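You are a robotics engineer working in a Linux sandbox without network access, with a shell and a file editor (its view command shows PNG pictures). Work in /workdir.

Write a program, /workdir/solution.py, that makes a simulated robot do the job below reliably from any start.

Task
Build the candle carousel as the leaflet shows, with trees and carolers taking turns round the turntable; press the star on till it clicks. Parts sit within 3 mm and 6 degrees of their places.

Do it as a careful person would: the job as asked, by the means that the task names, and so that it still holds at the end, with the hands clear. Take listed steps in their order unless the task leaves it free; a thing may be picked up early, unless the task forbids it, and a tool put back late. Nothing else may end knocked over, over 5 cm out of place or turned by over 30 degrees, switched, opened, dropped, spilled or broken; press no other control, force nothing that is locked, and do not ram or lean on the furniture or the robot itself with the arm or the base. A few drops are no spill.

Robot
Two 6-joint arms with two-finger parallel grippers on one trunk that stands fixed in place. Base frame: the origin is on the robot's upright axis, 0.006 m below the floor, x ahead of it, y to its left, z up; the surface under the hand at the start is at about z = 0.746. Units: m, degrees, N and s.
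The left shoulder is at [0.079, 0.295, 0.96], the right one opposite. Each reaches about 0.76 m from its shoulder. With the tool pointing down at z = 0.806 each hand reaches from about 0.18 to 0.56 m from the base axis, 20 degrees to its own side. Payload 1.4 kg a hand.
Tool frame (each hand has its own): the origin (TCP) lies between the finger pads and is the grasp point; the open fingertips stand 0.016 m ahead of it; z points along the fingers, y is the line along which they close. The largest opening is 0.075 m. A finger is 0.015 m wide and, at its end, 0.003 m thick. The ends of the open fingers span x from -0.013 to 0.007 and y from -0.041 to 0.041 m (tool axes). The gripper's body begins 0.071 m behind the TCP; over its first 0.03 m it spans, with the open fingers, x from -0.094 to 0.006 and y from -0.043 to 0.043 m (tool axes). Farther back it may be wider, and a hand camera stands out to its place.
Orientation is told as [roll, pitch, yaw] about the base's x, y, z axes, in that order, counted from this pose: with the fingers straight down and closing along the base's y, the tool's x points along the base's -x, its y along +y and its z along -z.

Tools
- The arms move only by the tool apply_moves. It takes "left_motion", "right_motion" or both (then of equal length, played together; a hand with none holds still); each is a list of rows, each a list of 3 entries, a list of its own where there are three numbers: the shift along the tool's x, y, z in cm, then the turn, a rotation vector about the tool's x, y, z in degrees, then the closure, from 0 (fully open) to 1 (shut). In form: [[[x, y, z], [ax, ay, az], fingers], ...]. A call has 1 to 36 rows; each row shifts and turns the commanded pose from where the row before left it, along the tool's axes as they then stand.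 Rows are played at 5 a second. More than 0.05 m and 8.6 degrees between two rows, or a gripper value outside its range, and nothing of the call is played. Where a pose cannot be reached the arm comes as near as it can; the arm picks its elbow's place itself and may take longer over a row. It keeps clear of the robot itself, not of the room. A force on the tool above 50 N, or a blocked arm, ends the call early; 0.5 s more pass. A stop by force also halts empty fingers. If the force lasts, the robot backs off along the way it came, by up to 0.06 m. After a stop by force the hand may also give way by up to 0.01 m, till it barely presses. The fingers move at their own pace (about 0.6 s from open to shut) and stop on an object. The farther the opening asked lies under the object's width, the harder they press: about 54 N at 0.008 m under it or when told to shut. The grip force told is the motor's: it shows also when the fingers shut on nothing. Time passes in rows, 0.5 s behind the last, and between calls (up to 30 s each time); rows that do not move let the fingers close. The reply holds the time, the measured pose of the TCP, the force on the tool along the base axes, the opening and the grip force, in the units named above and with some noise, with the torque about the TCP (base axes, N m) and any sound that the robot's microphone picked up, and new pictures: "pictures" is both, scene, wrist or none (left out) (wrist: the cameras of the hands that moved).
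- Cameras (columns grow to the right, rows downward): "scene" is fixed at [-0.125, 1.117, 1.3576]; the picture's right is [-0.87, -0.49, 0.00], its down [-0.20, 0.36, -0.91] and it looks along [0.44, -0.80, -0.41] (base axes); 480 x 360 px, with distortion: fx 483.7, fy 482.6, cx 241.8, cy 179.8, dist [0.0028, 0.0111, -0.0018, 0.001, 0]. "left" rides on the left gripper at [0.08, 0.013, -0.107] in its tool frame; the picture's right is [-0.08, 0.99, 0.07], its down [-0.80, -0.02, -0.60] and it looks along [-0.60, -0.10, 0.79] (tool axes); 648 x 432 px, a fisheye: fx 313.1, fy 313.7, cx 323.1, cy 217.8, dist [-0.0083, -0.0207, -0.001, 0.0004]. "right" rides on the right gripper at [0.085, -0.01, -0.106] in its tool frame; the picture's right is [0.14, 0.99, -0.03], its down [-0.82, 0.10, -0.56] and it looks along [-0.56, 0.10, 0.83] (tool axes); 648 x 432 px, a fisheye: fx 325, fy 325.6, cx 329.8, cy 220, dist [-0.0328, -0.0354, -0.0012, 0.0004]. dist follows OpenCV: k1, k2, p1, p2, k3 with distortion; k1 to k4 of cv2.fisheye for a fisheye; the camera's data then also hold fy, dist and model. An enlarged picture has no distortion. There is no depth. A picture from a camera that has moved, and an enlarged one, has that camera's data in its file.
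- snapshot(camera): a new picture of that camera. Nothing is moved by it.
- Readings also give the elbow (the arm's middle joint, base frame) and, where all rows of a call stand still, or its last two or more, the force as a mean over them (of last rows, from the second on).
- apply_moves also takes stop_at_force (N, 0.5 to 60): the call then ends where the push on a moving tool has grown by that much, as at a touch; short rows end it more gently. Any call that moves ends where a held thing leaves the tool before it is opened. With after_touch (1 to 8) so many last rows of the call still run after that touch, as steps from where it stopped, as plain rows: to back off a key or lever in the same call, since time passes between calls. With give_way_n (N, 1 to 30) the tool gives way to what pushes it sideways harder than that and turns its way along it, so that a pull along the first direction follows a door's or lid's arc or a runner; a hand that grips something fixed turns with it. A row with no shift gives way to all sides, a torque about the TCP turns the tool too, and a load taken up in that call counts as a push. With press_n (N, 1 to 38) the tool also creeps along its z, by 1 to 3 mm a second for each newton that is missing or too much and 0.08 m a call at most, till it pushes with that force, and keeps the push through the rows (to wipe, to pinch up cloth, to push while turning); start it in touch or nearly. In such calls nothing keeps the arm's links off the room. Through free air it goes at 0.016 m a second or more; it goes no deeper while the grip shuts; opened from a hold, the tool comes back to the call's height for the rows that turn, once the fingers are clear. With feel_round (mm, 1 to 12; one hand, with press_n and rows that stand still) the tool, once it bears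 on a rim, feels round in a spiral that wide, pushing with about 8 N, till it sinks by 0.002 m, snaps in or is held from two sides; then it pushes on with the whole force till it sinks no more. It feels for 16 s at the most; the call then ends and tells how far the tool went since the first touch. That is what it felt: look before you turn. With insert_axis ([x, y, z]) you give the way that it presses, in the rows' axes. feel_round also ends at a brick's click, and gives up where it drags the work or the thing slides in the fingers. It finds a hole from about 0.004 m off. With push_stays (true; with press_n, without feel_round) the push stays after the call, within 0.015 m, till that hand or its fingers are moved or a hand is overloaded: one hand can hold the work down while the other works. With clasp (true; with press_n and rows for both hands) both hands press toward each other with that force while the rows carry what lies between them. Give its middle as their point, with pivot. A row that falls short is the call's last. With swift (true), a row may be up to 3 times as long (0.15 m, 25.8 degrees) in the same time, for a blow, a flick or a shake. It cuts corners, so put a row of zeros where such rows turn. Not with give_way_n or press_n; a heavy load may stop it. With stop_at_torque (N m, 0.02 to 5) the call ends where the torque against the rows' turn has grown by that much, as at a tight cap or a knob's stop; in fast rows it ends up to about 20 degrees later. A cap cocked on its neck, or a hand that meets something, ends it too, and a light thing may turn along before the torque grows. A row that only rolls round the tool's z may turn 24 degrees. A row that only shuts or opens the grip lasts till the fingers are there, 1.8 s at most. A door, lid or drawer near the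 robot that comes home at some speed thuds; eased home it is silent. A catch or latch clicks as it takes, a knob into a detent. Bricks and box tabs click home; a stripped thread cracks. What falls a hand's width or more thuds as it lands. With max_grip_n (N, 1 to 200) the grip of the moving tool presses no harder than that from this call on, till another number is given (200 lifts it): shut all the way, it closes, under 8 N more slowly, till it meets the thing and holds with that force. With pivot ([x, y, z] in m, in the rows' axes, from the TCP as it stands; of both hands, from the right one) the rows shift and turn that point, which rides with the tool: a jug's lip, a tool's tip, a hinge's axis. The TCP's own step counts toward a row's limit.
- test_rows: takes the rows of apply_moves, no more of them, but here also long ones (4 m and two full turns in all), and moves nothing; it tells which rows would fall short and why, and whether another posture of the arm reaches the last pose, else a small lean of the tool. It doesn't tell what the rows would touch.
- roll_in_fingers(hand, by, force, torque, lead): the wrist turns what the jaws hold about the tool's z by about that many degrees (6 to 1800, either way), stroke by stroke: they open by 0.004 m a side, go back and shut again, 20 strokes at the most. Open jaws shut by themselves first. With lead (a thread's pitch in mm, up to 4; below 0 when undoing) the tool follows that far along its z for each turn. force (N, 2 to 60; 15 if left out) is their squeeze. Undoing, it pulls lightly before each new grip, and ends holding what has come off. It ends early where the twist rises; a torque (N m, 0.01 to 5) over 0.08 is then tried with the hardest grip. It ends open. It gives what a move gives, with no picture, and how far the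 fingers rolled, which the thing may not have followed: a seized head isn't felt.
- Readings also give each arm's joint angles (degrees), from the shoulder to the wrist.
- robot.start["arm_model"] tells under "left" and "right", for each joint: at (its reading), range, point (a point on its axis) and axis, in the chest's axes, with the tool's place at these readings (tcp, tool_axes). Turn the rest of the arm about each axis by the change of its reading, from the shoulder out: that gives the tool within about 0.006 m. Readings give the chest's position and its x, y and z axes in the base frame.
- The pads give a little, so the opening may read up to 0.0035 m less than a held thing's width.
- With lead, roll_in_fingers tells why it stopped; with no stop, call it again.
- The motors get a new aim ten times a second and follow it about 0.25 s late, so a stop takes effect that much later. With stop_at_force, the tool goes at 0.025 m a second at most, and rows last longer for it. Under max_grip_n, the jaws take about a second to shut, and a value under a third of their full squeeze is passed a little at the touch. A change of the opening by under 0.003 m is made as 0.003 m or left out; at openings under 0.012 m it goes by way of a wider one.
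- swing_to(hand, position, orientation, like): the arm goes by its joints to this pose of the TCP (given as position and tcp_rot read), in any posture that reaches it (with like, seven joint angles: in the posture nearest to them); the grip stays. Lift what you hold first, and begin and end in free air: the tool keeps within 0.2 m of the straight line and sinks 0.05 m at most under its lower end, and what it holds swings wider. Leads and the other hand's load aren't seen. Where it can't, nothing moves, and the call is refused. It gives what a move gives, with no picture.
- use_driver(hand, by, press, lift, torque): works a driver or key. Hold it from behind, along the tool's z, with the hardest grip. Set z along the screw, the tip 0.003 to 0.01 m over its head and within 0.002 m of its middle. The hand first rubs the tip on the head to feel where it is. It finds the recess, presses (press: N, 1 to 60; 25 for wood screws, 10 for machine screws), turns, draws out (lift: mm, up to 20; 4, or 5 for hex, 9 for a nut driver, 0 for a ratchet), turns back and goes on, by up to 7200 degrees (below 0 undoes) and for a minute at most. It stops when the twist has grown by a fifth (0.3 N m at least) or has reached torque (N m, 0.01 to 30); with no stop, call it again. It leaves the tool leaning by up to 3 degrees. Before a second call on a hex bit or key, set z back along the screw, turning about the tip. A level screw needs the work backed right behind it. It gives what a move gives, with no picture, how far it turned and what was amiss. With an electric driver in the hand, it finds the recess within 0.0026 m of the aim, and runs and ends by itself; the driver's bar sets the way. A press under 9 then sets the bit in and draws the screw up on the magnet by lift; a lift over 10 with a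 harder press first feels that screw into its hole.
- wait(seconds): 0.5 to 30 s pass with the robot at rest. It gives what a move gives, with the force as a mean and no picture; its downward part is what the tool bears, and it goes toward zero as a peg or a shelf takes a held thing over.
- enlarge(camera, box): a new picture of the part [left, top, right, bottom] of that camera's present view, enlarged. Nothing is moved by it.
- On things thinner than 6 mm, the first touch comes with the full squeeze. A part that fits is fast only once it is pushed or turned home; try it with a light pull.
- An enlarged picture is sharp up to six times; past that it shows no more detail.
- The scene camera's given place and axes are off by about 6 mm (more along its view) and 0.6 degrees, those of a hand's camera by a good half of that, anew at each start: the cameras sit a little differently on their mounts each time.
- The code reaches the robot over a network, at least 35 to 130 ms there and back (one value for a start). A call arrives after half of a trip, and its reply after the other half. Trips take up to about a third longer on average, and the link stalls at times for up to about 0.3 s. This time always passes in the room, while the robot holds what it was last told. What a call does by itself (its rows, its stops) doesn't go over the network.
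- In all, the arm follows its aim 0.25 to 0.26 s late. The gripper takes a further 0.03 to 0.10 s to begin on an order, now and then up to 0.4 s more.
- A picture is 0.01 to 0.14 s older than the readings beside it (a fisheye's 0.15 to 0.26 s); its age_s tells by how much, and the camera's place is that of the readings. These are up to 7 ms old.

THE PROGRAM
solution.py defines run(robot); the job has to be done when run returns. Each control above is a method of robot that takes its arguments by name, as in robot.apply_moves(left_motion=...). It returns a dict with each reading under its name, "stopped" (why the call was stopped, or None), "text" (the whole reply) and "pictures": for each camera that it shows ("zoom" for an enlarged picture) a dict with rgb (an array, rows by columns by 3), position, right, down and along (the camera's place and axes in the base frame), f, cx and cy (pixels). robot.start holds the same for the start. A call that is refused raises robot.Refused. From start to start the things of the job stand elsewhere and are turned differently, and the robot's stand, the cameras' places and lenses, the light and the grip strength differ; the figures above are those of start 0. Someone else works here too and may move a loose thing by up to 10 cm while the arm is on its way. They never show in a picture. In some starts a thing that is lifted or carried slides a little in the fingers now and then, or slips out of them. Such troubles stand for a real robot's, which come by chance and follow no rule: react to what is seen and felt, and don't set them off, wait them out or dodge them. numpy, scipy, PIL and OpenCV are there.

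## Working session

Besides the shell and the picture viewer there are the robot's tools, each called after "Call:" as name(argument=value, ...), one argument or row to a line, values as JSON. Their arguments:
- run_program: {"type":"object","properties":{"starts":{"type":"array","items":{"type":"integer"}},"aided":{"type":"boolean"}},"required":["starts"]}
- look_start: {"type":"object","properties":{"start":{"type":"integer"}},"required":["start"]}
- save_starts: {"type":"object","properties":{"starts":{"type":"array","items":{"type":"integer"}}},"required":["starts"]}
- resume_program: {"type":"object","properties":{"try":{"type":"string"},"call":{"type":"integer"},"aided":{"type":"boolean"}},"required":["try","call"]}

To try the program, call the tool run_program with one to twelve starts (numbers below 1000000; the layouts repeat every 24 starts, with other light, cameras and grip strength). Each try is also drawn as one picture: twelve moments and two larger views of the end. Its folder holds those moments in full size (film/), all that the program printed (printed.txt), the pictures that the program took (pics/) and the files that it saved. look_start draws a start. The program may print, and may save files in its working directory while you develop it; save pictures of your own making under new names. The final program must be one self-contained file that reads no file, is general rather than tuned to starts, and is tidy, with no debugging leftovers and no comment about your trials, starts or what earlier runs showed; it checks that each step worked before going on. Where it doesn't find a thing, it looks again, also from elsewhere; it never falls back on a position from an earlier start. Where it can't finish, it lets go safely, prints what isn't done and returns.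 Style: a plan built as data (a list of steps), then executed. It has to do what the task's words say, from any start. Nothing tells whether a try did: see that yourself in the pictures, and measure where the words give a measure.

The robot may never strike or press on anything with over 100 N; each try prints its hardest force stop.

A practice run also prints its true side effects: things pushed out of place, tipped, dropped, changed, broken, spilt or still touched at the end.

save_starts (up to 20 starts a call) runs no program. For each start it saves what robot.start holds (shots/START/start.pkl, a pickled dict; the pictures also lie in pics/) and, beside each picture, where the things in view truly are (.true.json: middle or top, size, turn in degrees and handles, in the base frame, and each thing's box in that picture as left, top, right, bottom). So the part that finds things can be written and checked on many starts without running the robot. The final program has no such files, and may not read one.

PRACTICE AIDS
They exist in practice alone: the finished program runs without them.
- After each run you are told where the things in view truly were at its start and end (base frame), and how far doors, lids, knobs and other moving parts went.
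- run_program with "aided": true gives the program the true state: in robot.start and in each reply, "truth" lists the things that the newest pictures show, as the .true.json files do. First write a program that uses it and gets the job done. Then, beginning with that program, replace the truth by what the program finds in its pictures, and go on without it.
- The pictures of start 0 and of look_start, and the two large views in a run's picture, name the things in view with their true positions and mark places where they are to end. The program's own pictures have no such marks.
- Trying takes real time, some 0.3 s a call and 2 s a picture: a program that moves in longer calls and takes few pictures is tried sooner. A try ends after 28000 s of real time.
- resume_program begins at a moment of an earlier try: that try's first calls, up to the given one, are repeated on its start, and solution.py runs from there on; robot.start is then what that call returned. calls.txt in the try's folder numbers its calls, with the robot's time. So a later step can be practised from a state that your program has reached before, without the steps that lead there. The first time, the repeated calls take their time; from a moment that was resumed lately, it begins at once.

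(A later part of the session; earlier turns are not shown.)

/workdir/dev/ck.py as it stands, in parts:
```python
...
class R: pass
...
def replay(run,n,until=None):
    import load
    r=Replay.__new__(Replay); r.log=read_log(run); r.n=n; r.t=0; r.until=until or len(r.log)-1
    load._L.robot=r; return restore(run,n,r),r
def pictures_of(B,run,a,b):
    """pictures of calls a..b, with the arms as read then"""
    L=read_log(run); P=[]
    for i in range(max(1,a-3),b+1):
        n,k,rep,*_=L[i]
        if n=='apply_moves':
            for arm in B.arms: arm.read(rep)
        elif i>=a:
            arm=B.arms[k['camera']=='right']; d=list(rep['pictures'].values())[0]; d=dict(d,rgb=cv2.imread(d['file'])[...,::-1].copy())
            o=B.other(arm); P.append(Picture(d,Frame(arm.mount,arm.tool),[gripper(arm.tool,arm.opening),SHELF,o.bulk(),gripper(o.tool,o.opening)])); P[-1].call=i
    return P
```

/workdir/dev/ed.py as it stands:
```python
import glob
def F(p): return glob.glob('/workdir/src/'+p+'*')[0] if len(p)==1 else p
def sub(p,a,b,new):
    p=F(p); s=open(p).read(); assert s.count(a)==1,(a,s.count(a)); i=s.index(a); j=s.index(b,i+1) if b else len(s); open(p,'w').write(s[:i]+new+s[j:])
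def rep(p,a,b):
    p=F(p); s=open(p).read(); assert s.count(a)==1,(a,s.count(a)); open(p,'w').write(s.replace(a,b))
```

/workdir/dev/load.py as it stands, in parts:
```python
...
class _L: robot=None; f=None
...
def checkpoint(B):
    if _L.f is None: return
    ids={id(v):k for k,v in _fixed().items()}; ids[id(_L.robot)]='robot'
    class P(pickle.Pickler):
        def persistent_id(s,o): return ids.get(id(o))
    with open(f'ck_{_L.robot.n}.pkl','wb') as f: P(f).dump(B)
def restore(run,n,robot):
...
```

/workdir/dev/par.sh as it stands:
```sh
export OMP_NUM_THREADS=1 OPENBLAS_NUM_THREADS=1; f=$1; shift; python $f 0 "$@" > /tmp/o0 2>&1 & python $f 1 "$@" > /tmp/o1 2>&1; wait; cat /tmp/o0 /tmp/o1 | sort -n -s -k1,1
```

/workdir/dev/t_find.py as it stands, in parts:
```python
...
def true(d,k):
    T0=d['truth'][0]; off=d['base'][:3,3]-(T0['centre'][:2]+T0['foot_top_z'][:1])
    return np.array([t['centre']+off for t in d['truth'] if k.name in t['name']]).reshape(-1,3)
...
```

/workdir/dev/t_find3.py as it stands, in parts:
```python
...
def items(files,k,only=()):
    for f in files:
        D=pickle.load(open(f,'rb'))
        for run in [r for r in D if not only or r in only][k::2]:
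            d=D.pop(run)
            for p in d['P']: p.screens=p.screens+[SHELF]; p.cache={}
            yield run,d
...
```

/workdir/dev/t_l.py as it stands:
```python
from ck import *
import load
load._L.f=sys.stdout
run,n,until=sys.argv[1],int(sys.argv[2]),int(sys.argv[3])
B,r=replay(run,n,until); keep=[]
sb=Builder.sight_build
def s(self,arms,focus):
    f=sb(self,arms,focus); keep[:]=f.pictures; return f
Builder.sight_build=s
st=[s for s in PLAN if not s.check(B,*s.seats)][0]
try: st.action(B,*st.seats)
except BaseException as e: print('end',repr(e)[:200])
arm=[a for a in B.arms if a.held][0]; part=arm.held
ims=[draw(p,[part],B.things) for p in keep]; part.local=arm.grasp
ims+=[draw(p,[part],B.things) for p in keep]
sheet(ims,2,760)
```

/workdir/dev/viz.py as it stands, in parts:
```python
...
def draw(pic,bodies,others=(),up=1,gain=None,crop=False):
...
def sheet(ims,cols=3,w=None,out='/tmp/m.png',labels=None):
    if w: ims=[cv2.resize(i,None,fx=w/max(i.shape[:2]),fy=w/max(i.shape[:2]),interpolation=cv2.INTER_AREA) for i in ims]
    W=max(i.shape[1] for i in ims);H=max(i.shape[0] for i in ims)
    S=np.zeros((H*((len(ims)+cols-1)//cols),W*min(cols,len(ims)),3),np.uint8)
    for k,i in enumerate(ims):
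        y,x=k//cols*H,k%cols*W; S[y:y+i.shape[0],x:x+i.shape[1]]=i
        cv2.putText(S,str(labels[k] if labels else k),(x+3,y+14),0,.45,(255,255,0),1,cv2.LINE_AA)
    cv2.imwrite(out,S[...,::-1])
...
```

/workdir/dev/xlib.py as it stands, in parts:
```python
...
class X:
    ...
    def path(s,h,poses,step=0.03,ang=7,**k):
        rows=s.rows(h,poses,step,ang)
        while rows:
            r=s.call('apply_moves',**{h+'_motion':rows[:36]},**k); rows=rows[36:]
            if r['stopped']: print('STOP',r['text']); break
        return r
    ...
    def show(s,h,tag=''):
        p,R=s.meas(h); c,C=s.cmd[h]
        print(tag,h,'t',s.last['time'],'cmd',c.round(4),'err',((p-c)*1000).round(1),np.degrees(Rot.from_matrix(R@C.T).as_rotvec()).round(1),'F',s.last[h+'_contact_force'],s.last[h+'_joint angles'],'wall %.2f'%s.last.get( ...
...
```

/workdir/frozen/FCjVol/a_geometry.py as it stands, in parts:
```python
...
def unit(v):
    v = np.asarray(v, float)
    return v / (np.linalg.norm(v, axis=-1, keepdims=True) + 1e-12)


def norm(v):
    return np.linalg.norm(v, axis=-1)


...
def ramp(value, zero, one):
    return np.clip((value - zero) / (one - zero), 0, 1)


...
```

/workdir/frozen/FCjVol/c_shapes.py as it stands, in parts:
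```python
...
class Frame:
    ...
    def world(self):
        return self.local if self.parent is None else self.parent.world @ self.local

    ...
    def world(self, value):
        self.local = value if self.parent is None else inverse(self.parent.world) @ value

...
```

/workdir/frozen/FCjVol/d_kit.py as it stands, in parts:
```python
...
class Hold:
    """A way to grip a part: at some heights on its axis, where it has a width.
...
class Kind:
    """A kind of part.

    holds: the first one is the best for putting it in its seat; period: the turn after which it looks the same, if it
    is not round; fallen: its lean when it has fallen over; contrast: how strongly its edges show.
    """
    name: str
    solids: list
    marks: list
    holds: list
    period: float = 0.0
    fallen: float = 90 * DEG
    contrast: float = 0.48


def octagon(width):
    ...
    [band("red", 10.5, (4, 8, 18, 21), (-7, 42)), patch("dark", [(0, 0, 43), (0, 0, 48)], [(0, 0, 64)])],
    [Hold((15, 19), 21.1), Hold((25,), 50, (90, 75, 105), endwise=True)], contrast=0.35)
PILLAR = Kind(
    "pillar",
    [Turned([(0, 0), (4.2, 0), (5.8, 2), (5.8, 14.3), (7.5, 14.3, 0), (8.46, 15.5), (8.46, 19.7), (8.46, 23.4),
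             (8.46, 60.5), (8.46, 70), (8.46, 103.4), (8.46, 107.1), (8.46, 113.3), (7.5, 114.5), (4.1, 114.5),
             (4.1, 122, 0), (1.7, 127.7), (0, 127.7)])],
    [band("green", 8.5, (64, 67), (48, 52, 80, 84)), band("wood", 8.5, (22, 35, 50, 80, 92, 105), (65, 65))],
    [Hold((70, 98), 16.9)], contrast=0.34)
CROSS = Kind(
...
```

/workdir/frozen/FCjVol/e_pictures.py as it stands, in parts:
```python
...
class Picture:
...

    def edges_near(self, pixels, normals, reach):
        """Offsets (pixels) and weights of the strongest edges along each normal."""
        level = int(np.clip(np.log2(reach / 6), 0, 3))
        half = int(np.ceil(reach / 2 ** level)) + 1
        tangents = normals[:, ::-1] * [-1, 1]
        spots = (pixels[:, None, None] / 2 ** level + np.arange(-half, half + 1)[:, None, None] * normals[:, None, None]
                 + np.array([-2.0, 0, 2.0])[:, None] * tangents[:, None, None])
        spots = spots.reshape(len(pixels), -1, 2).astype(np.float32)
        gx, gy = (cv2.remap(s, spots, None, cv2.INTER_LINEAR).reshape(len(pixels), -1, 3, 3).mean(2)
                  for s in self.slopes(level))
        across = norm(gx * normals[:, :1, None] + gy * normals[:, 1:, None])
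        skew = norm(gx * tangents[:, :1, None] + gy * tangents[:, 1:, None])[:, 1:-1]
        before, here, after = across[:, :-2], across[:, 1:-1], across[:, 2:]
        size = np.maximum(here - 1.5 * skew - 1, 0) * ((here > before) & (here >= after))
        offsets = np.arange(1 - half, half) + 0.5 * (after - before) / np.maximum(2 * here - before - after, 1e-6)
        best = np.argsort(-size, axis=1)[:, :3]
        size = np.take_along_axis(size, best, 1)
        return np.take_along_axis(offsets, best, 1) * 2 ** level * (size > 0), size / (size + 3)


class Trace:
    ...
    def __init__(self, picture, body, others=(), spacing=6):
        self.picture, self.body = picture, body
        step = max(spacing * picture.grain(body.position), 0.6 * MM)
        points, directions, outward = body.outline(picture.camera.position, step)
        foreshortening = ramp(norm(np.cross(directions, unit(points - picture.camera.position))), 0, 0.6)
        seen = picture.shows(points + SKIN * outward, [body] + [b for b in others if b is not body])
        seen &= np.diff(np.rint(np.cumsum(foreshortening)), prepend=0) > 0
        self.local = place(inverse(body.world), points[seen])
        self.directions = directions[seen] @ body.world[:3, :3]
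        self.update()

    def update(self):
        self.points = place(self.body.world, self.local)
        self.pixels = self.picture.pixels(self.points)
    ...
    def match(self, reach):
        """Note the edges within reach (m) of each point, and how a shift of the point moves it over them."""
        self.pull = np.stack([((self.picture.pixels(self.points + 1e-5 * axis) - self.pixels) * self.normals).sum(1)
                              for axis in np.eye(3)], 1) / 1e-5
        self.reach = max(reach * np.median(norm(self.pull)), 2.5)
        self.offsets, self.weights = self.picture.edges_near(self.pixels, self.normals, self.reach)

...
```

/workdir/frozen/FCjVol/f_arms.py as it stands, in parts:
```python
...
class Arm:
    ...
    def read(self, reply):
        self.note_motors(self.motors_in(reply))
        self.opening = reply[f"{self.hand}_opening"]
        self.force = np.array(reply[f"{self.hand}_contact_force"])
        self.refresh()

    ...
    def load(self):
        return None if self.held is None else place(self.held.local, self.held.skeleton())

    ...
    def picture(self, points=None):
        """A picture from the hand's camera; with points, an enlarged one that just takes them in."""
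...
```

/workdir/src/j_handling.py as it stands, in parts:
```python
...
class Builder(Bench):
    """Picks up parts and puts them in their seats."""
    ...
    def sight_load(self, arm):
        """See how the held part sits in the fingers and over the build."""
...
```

```bash
cd /workdir/dev && grep -n "Replay" -A16 *.py | grep -A22 "class Replay" | head -40; python - <<'E'
from ed import *
rep('d','''fallen: its lean when it has fallen over; contrast: how strongly its edges show.
''','''fallen: its lean when it has fallen over; contrast: how strongly its edges show; borders: the
    heights at which its paint changes, each with 1 if it is redder above, else -1.
''')
rep('d','''    contrast: float = 0.48
''','''    contrast: float = 0.48
    borders: tuple = ()
''')
rep('d','endwise=True)], contrast=0.35)','endwise=True)], contrast=0.35, borders=((12, -1), (14.8, 1)))')
rep('d','''[Hold((70, 98), 16.9)], contrast=0.34)''','''[Hold((70, 98), 16.9)], contrast=0.34,
    borders=((19.7, 1), (23.4, -1), (60.5, -1), (70, 1), (103.4, 1), (107.1, -1)))''')
rep('e','''    def edges_near(self, pixels, normals, reach):
        """Offsets (pixels) and weights of the strongest edges along each normal."""''','''    def edges_near(self, pixels, normals, reddening, reach):
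        """Offsets (pixels) and weights of the strongest edges along each normal.

        reddening is 1 where the colour has to get redder along the normal, -1 where less red, and else 0.
        """''')
rep('e','''        across = norm(gx * normals[:, :1, None] + gy * normals[:, 1:, None])
        skew = norm(''','''        change = gx * normals[:, :1, None] + gy * normals[:, 1:, None]
        across, skew = norm(change), norm(''')
rep('e','''        offsets = np.arange(1 - half''','''        size *= np.where(reddening[:, None], ramp(reddening[:, None] * unit(change)[:, 1:-1, 1], 0.1, 0.4), 1)
        offsets = np.arange(1 - half''')
rep('e','''        self.directions = directions[seen] @ body.world[:3, :3]
''','''        self.directions = directions[seen] @ body.world[:3, :3]
        self.reddening = np.zeros(len(self.local))
        for height, sign in body.kind.borders if body.kind else ():
            self.reddening[np.abs(self.local[:, 2] - height * MM * body.scale) < SKIN] = sign
''')
rep('e','''        self.offsets, self.weights = self.picture.edges_near(self.pixels, self.normals, self.reach)''','''        reddening = self.reddening * np.sign(self.pull @ self.body.world[:3, 2])
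        self.offsets, self.weights = self.picture.edges_near(self.pixels, self.normals, reddening, self.reach)''')
E
cat > t_l2.py <<'E'
from ck import *
import load,io,re
CASES='035_start123:286 028_start70:305 029_start71:216 029_start72:251 030_start73:304 030_start89:294 030_start96:338 032_start119:251 032_start119:309 032_start77:263 032_start78:279 033_start127:223 033_start127:258 033_start132:235 034_start137:338 034_start152:275 035_start121:276 035_start122:289 030_start95:278'.split()
for c in (sys.argv[2:] or CASES)[int(sys.argv[1])::2]:
    run,n=c.split(':'); n=int(n)
    until=[int(l.split()[0]) for l in open(f'/workdir/runs/{run}/notes.txt') if ('SEATED' in l or 'TROUBLE' in l) and int(l.split()[0])>n][0]
    load._L.f=buf=io.StringIO(); B,r=replay(run,n,until)
    st=[s for s in PLAN if not s.check(B,*s.seats)][0]
    L=r.log
    def pg(self,arm,over,gate,stop):
        while True:
            while L[r.n+1][0]=='apply_moves':
                r.n+=1
                for a in self.arms: a.read(L[r.n][2])
            if arm.opening>arm.held.kind.holds[0].width*MM+4*MM or r.n>=until-1: raise StopIteration
            self.sight_load(arm)
    Builder.pass_gate=pg
    try: st.action(B,*st.seats)
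    except BaseException as e:
        if not isinstance(e,StopIteration): print(c,'end',repr(e)[:100])
    o=[]
    for m in re.finditer(r' load \((.*?)\) \[(.*?)\]',buf.getvalue()):
        v=np.array(m[2].split(),float); s=list(map(float,m[1].split())); o.append('%.2f/%d %.1fmm %.1f°'%(max(s),len(s),norm(v[:3]),v[4]))
    print(c[9:],' | '.join(o),flush=True)
E
time sh par.sh t_l2.py
```

```text
harness.py:31:class Replay:
harness.py-32-    class Refused(Exception): pass
harness.py-33-    def __init__(s,run,until=None):
harness.py-34-        s.log=read_log(run); s.n=0; s.t=0; s.start=s.last=s._load(s.log[0][2]); s.until=until or len(s.log)-1; s.truth=s.start.get('truth')
harness.py-35-    def _load(s,r):
harness.py-36-        r=dict(r); r['pictures']={c:dict(d,rgb=cv2.imread(d['file'])[...,::-1].copy()) for c,d in r['pictures'].items()}; return r
harness.py-37-    def __getattr__(s,name):
harness.py-38-        def f(**k):
harness.py-39-            if s.n>=s.until: raise End()
harness.py-40-            s.n+=1; n,kk,r,*_=s.log[s.n]
harness.py-41-            if n!=name: print('DIVERGED at',s.n,n,name); raise End()
harness.py-42-            if isinstance(r,str): raise s.Refused(r)
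harness.py-43-            if 'left_position' in r: s.last=r; s.t=r['time']
harness.py-44-            return s._load(r)
harness.py-45-        return f
--
mk_scr.py:16:r=Replay(run,int(sys.argv[2])); load._L.robot=r; load.RESUMED=None; load.FRUITLESS_ROUNDS=9
mk_scr.py-17-try: load.run(r)
mk_scr.py-18-except End: print(run,'end',r.n)
--
t_cal2.py:17:    r=Replay(run); B=Bench(r)
t_cal2.py-18-    for a in B.arms: a.read(r.swing_to()); a.aim=a.motors
t_cal2.py-19-    B.get_bearings(); T=r.truth[0]; print((B.base.position-(T['centre'][:2]+T['foot_top_z'][:1]))*1000,B.scale/(T['size'][0]/.206))
028_start70:305 end Trouble('the hand did not get to the pillar')
029_start72:251 end Trouble('the fingers missed the pillar')
030_start89:294 end Trouble('the hand did not get to the pillar')
032_start77:263 end Trouble('the hand did not get to the pillar')
033_start132:235 end Trouble('the hand did not get to the pillar')
035_start122:289 end Trouble('the hand did not get to the pillar')
70:305 
71:216 0.52/8 1.0mm 1.1° | 0.56/1 0.1mm 0.0° | 0.55/8 0.1mm 0.0° | 0.57/1 0.2mm 0.5°
72:251 
73:304 0.51/8 2.3mm 1.5° | 0.52/8 0.2mm 0.2° | 0.54/8 0.1mm 0.0°
77:263 
78:279 0.52/8 2.9mm 0.8° | 0.58/1 0.6mm 0.1° | 0.61/1 0.5mm -0.1°
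89:294 
95:278 0.45/8 2.9mm 0.7° | 0.48/8 0.4mm -0.2° | 0.52/8 2.7mm -5.0°
96:338 0.48/8 3.2mm 1.7° | 0.47/8 4.9mm 0.1° | 0.47/8 0.1mm -0.3° | 0.43/8 4.5mm 1.1° | 0.45/8 4.3mm -0.3°
119:309 0.50/8 3.2mm 0.7° | 0.47/8 0.2mm 0.0° | 0.48/8 0.3mm -0.4° | 0.50/8 0.1mm 0.1° | 0.49/8 0.3mm 0.4°
119:251 0.50/8 2.3mm 1.8° | 0.51/8 0.4mm -0.4° | 0.51/8 0.5mm -0.2° | 0.41/8 2.0mm -3.7° | 0.47/8 1.8mm 4.1° | 0.52/8 0.3mm 0.4°
121:276 0.51/8 2.8mm -2.4° | 0.50/8 1.5mm 3.9° | 0.53/8 1.9mm -4.1°
122:289 
123:286 0.48/8 2.0mm 0.2° | 0.53/8 0.0mm 0.0° | 0.50/8 0.8mm 0.2° | 0.50/8 4.9mm 1.3°
127:258 0.51/8 4.6mm -0.0° | 0.52/8 0.0mm 0.0° | 0.55/8 0.1mm 0.0°
127:223 0.55/8 4.4mm 1.7° | 0.56/1 0.5mm -0.2° | 0.54/8 0.2mm -0.0° | 0.56/1 0.1mm -0.2° | 0.55/8 0.1mm 0.2° | 0.47/8 3.1mm -3.7°
132:235 
137:338 0.50/8 1.2mm 1.1° | 0.43/8 1.6mm -3.8° | 0.50/8 0.1mm 0.1° | 0.50/8 0.1mm -0.0°
152:275 0.52/8 3.0mm 1.3° | 0.47/8 1.8mm -3.7° | 0.49/8 1.6mm 3.5°
real	1m13.329s
user	1m45.038s
sys	0m1.635s
```

```bash
cd /workdir/dev && sed -i 's/^ims+=.*//; s/sheet(ims,2,760)/sheet(ims,2,960)/; s/draw(p,\[part\],B.things) for p in keep\]; part/draw(p,[part],B.things,up=2,crop=True) for p in keep]; part/' t_l.py && python t_l.py 035_start121 276 289 | tail -2
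```

```text
289 t420   load (0.51 0.49 0.49 0.38 0.12 0.25 -0.00 0.19) [0.3 -0.4 -2.8 0.6 -2.4 -0.1]
end End()
```

View /tmp/m.png

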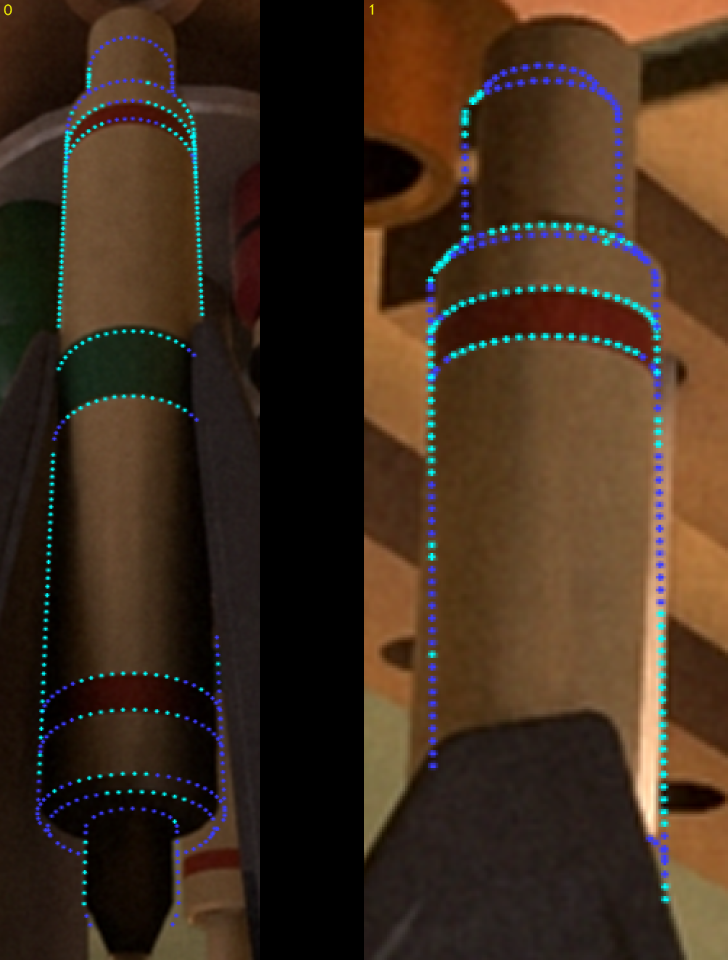

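```bash
cd /workdir/dev && python - <<'E'
import json,glob
for d in sorted(glob.glob('/workdir/shots/*'))[:7]:
    T={}
    for f in glob.glob(d+'/pics/*.true.json'):
        for t in list(json.load(open(f)).values())[-1]: T[t['name']]=t
    s=T['carousel base']['size'][0]/.2065
    print(d[-2:],round(s,3),{k[9:]:[round(x/s*1000,1) for x in t['size']] for k,t in T.items() if 'carousel' in k})
E
python t_l.py 033_start127 223 236 | tail -2; cp /tmp/m.png /tmp/a.png; python t_l.py 035_start138 $(grep "MOVE pillar" ../runs/035_start138/notes.txt | head -1 | cut -d' ' -f1) $(grep -A25 "MOVE pillar" ../runs/035_start138/notes.txt | grep " load" | head -1 | cut -d' ' -f1) | tail -2; python -c "
import cv2,numpy as np
cv2.imwrite('/tmp/m.png',np.hstack([cv2.imread('/tmp/a.png'),cv2.imread('/tmp/m.png')]))"
```

```text
/0 1.041 {'base': [206.5, 206.5, 31.7], 'turntable': [94.1, 94.1, 42.3], 'pillar': [17.3, 17.3, 127.7], 'candle': [14.4, 14.4, 69.2], 'cross': [119.1, 118.1, 24.0], 'spindle': [7.7, 7.7, 155.6]}
/1 0.925 {'base': [206.5, 206.5, 32.4], 'turntable': [94.1, 94.1, 42.2], 'pillar': [17.3, 17.3, 127.6], 'candle': [14.1, 14.1, 69.2], 'cross': [118.9, 117.8, 23.8], 'spindle': [7.6, 7.6, 155.7]}
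10 0.959 {'base': [206.5, 206.5, 32.3], 'turntable': [93.9, 93.9, 41.7], 'pillar': [16.7, 16.7, 127.2], 'candle': [13.6, 13.6, 68.8], 'cross': [118.9, 117.9, 24.0], 'spindle': [8.3, 8.3, 155.4]}
11 0.978 {'base': [206.5, 206.5, 31.7], 'turntable': [94.0, 94.0, 41.9], 'pillar': [17.4, 17.4, 127.8], 'candle': [14.3, 14.3, 68.5], 'cross': [118.6, 117.6, 23.5], 'spindle': [8.2, 8.2, 155.4]}
12 0.959 {'base': [206.5, 206.5, 32.3], 'turntable': [93.9, 93.9, 41.7], 'pillar': [16.7, 16.7, 128.3], 'candle': [13.6, 13.6, 68.8], 'cross': [118.9, 117.9, 24.0], 'spindle': [8.3, 8.3, 156.4]}
13 0.939 {'base': [206.5, 206.5, 31.9], 'turntable': [93.7, 93.7, 41.5], 'pillar': [17.0, 17.0, 127.7], 'candle': [13.8, 13.8, 69.2], 'cross': [119.2, 118.2, 23.4], 'spindle': [7.5, 7.5, 155.4]}
14 0.935 {'base': [206.5, 206.5, 32.1], 'turntable': [94.2, 94.2, 41.7], 'pillar': [17.1, 17.1, 128.4], 'candle': [13.9, 13.9, 68.5], 'cross': [118.8, 117.7, 23.5], 'spindle': [7.5, 7.5, 156.2]}
236 t387   load (0.55 0.50 0.51 0.50 0.10 0.22 -0.00 0.43) [1.2 -0.3 -4.2 -0.1 1.7 0.1]
end End()
241 t370   load (0.53 0.38 0.38 0.44 0.22 0.01 0.16 0.14) [0.8 0.1 -0.9 -0.3 0.3 0.2]
end End()
```

View /tmp/m.png

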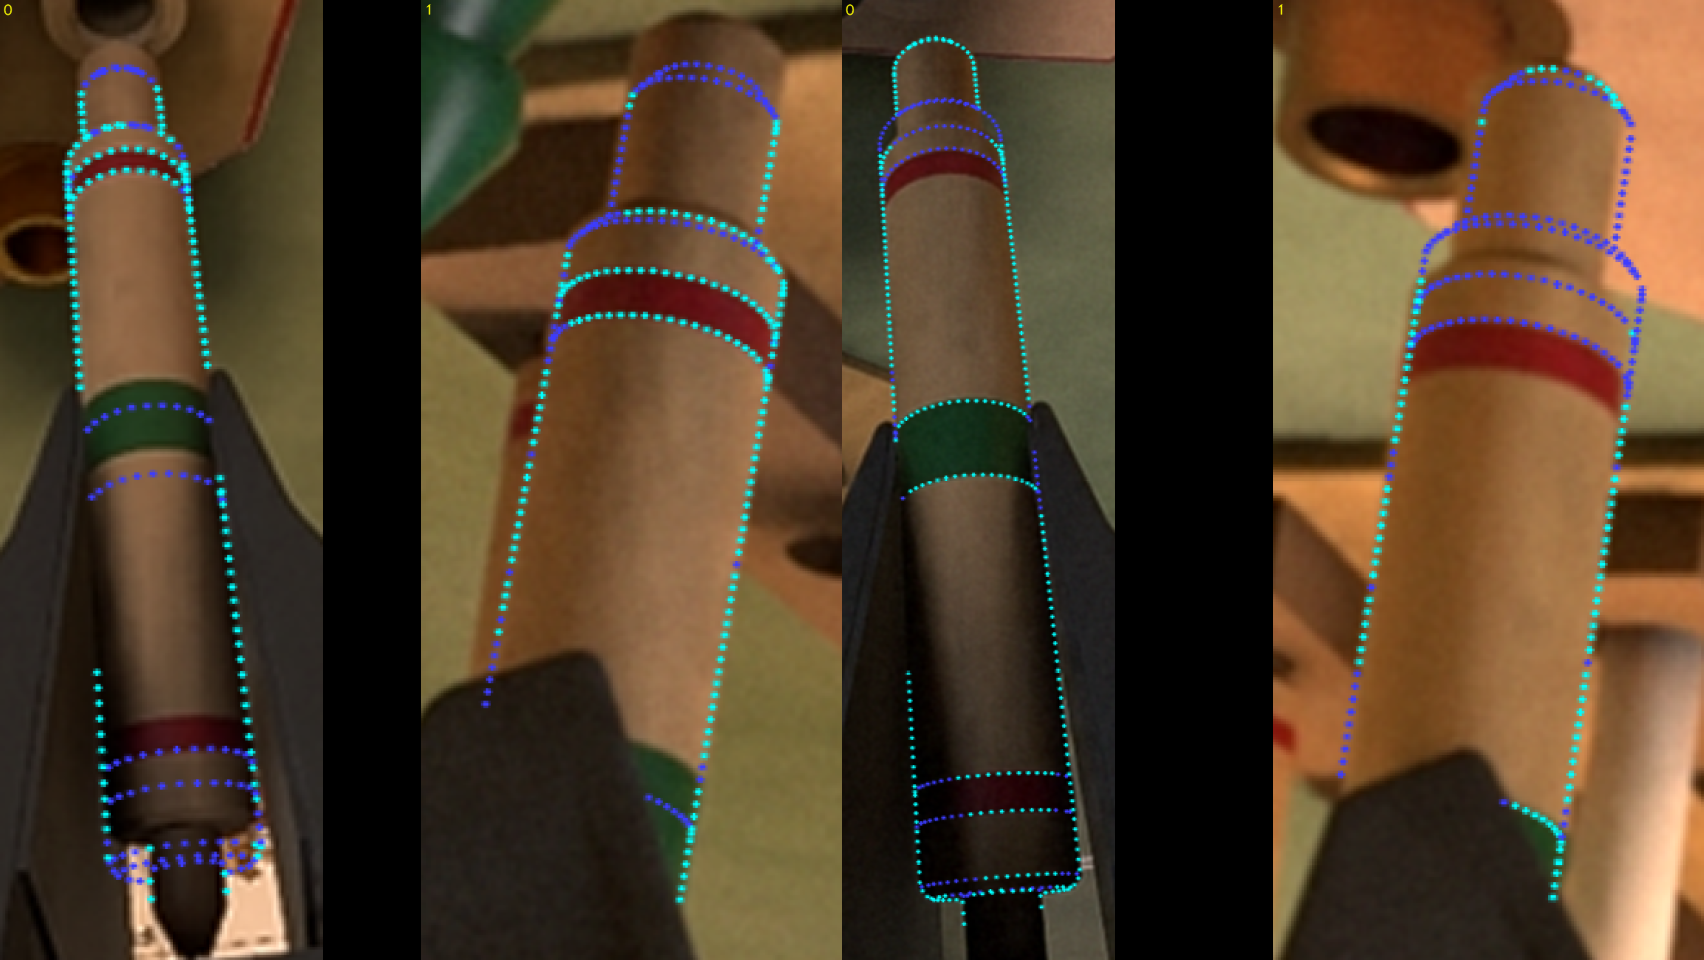

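```bash
cd /workdir/dev && python - <<'E'
from ed import *
rep('d','(5.8, 14.3), (7.5, 14.3, 0), (8.46, 15.5), (8.46, 19.7), (8.46, 23.4)','(5.8, 18), (7.5, 18, 0), (8.46, 19.2), (8.46, 23.4), (8.46, 27.1)')
rep('d','((19.7, 1), (23.4, -1),','((23.4, 1), (27.1, -1),')
rep('d','(22, 35, 50, 80, 92, 105)','(32, 41, 50, 80, 90, 99)')
E
cat > t_l3.py <<'E'
# gather pictures of held parts
from ck import *
import load,io,re
out=[]
for d in sorted(glob.glob('/workdir/runs/03[45]*'))[int(sys.argv[1])::2]:
    run=d.split('/')[-1]; N=open(d+'/notes.txt').read().split('\n'); seen=set()
    for i,l in enumerate(N):
        if ' MOVE ' not in l or 'base' in l: continue
        kind=l.split()[3]; n=int(l.split()[0])
        if kind in seen: continue
        seen.add(kind); loads=[int(x.split()[0]) for x in N[i:i+40] if ' load ' in x]
        if len(loads)<2: continue
        load._L.f=io.StringIO(); B,r=replay(run,n,loads[1]); keep=[]
        def s(self,arms,focus,sb=load.__dict__.setdefault('_sb',Builder.sight_build)):
            f=sb(self,arms,focus); keep[:]=f.pictures; return f
        def sl(self,arm,o=load.__dict__.setdefault('_sl',Builder.sight_load)):
            o(self,arm); raise End()
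        Builder.sight_build=s; Builder.sight_load=sl
        st=[s for s in PLAN if not s.check(B,*s.seats)][0]
        try: st.action(B,*st.seats)
        except End:
            if r.n!=loads[0]: continue
            for p in keep: p.cache={}
            B.keep=list(keep); os.makedirs(f'/workdir/runs/held_{run}',exist_ok=True); os.chdir(f'/workdir/runs/held_{run}'); load.checkpoint(B); print(run,kind,end='; ')
        except Exception as e: pass
E
grep -n "def checkpoint" -A22 load.py;  time sh par.sh t_l2.py | grep -v "end\|: *$"
```

```text
21:def checkpoint(B):
22-    if _L.f is None: return
23-    ids={id(v):k for k,v in _fixed().items()}; ids[id(_L.robot)]='robot'
24-    class P(pickle.Pickler):
25-        def persistent_id(s,o): return ids.get(id(o))
26-    with open(f'ck_{_L.robot.n}.pkl','wb') as f: P(f).dump(B)
27-def restore(run,n,robot):
28-    d=_fixed(); d['robot']=robot
29-    class P(pickle.Unpickler):
30-        def persistent_load(s,k): return d[k]
31-    B=P(open(f'/workdir/runs/{run}/ck_{n}.pkl','rb')).load()
32-    if not hasattr(B,'lost'): B.lost=[]
33-    if not hasattr(B,'calibrated'): B.calibrated=True
34-    for a in B.arms:
35-        if not hasattr(a,'strain'): a.strain=np.zeros(6)
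36-        if not hasattr(a,'camera_data'): a.camera_data=pickle.load(open('/workdir/shots/2/start.pkl','rb'))['pictures'][a.hand]
37-    return B
38-def begin(robot,n=0):
39-    from harness import Recorder
40-    _L.robot=Recorder(robot,n); _L.f=open('notes.txt','w'); return _L.robot
DIVERGED at 317 apply_moves enlarge
DIVERGED at 274 enlarge apply_moves
70:305 
71:216 0.64/1 3.1mm 0.5° | 0.67/1 0.3mm -0.3° | 0.67/1 0.1mm -0.0° | 0.69/1 0.1mm 0.2°
72:251 
73:304 0.70/1 1.0mm 0.4° | 0.70/1 0.2mm 0.0° | 0.72/1 0.1mm 0.0°
77:263 
78:279 0.63/1 1.7mm -0.2° | 0.64/1 0.7mm 0.2° | 0.67/1 0.4mm -0.2°
89:294 0.69/1 1.7mm 0.8° | 0.65/1 0.2mm -0.2° | 0.72/1 0.0mm 0.0° | 0.67/1 0.0mm 0.0° | 0.70/1 0.1mm -0.0° | 0.69/1 0.1mm 0.1°
95:278 0.58/1 1.4mm -0.1° | 0.57/1 0.3mm -0.2° | 0.62/1 0.3mm 0.1°
96:338 
119:309 0.62/1 1.5mm 0.0° | 0.59/1 0.4mm 0.4° | 0.59/1 0.8mm -0.7° | 0.58/1 0.2mm 0.1° | 0.58/1 0.4mm 0.5°
119:251 0.61/1 3.0mm 0.6° | 0.61/1 0.2mm -0.1° | 0.58/1 1.0mm 0.7° | 0.59/1 0.7mm -0.5° | 0.62/1 0.1mm -0.2° | 0.61/1 0.2mm 0.3°
121:276 0.66/1 0.8mm 0.5° | 0.69/1 0.1mm -0.1° | 0.69/1 0.1mm -0.1°
122:289 
123:286 0.67/1 2.4mm 0.5° | 0.73/1 0.2mm -0.2° | 0.67/1 0.5mm -0.1° | 0.71/1 0.5mm 0.3°
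127:258 0.71/1 1.5mm 0.2° | 0.68/1 0.1mm 0.1° | 0.74/1 0.1mm -0.1°
127:223 
132:235 0.70/1 1.7mm 0.9° | 0.71/1 0.5mm -0.1° | 0.72/1 0.2mm -0.2° | 0.70/1 0.1mm 0.1° | 0.70/1 0.1mm -0.1° | 0.75/1 0.1mm -0.0°
137:338 
152:275 0.69/1 1.2mm 0.4° | 0.65/1 0.2mm 0.0° | 0.70/1 0.1mm -0.1°
real	0m41.008s
user	1m13.197s
sys	0m1.365s
```

```bash
cd /workdir/dev && sed -i 's/^import load,io,re/import load,io,re,os/' t_l3.py && time sh par.sh t_l3.py | cut -c1-100; cat > t_l4.py <<'E'
from ck import *
import load,collections
want=sys.argv[1].split(','); ims=[];lab=[]; cnt=collections.Counter()
for f in sorted(glob.glob('/workdir/runs/held_*/ck_*'))[::int(sys.argv[3]) if len(sys.argv)>3 else 1]:
    run,n=f.split('/')[-2],int(f.split('_')[-1][:-4]); B=restore(run,n,R()); part=[a.held for a in B.arms if a.held][0]
    if part.kind.name in want and cnt[part.kind]<int(sys.argv[2]):
        cnt[part.kind]+=1; ims+=[draw(p,[part],B.things,up=2,crop=True) for p in B.keep]; lab+=[run[14:]+':%d'%n]*len(B.keep)
sheet(ims,4,480,labels=lab)
E
python t_l4.py tree,caroler,candle,star 2
```

```text
  note("MOVE", seat.kind.name, seat.at, move.arm.hand, move.cost, "tilt", np.arccos(-move.grip[2, 2]
034_start133 turntable; 034_start133 caroler; 034_start133 tree; 034_start133 pillar; 034_start133 c
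034_start134 turntable; 034_start134 caroler; 034_start134 tree; 034_start134 pillar; 034_start134 c
035_start121 turntable; 035_start121 tree; 035_start121 caroler; 035_start121 pillar; 035_start121 c
real	2m55.294s
user	5m18.303s
sys	0m4.990s
Traceback (most recent call last):
  File "/workdir/dev/t_l4.py", line 5, in <module>
    run,n=f.split('/')[-2],int(f.split('_')[-1][:-4]); B=restore(run,n,R()); part=[a.held for a in B.arms if a.held][0]
                                                                                  ~~~~~~~~~~~~~~~~~~~~~~~~~~~~~~~~~~^^^
IndexError: list index out of range
```

View /tmp/m.png

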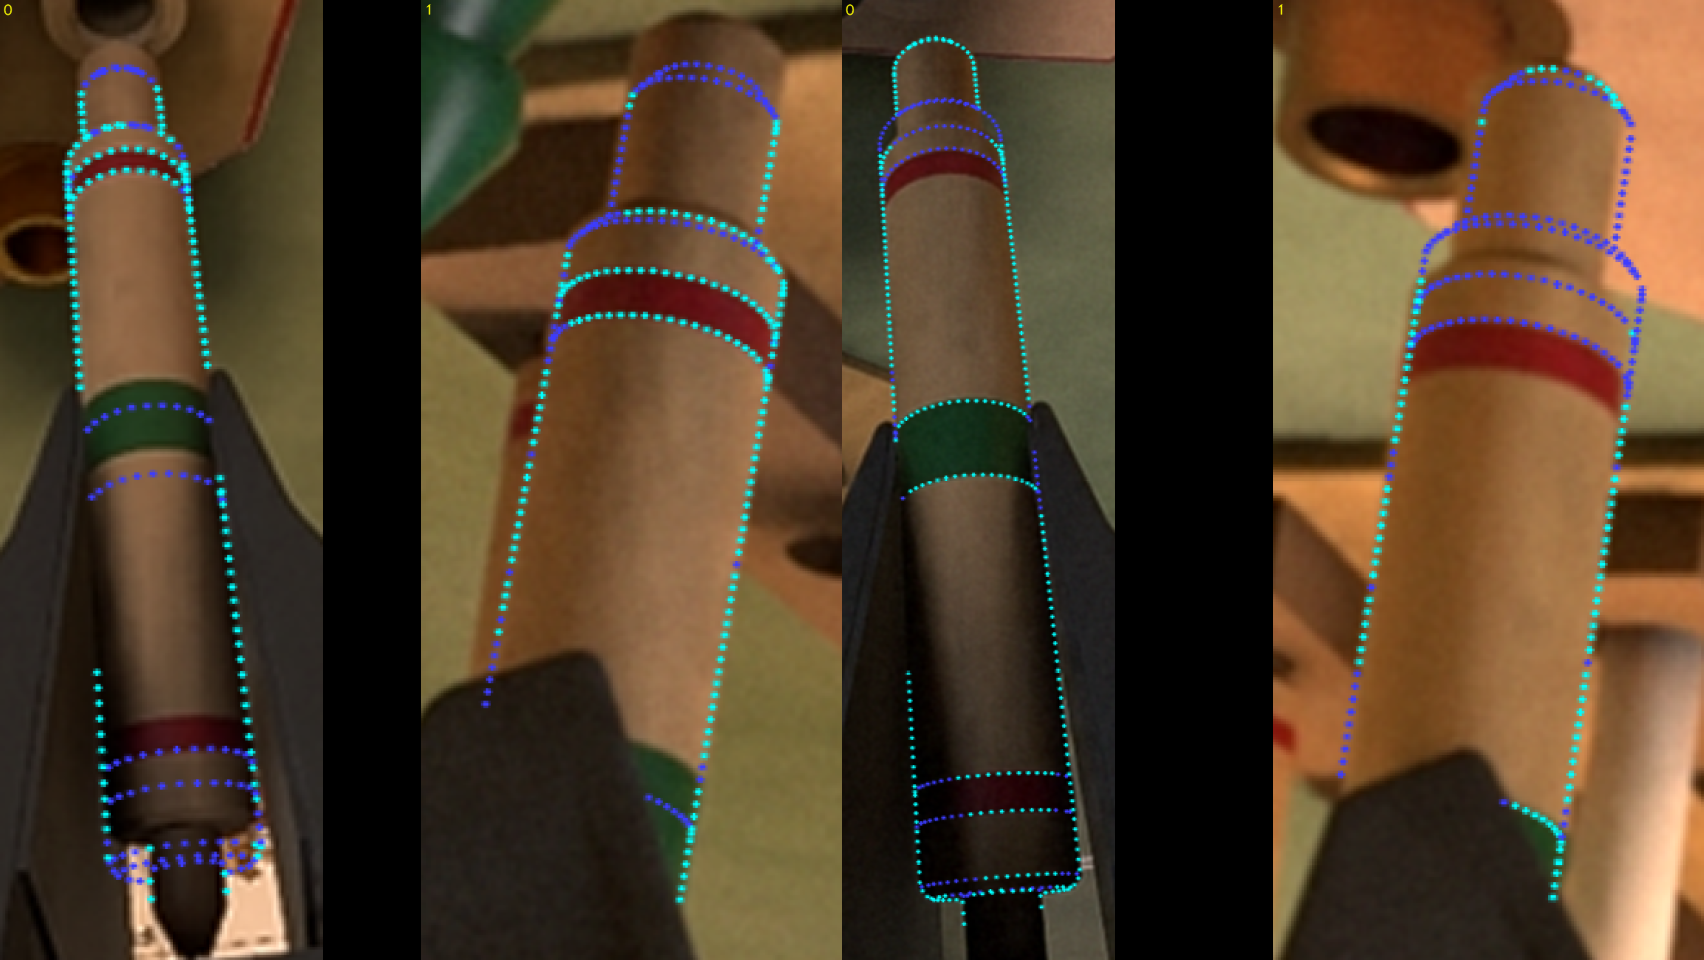

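```bash
cd /workdir/dev && rm -f ck_*.pkl; python - <<'E'
from ck import *
import os
for f in glob.glob('/workdir/runs/held_*/ck_*'):
    if os.path.getsize(f)<1e6 or not hasattr(restore(f.split('/')[-2],int(f.split('_')[-1][:-4]),R()),'keep'): os.remove(f)
print(len(glob.glob('/workdir/runs/held_*/ck_*')))
E
python t_l4.py tree,caroler,candle,star 2
```

```text
102
```

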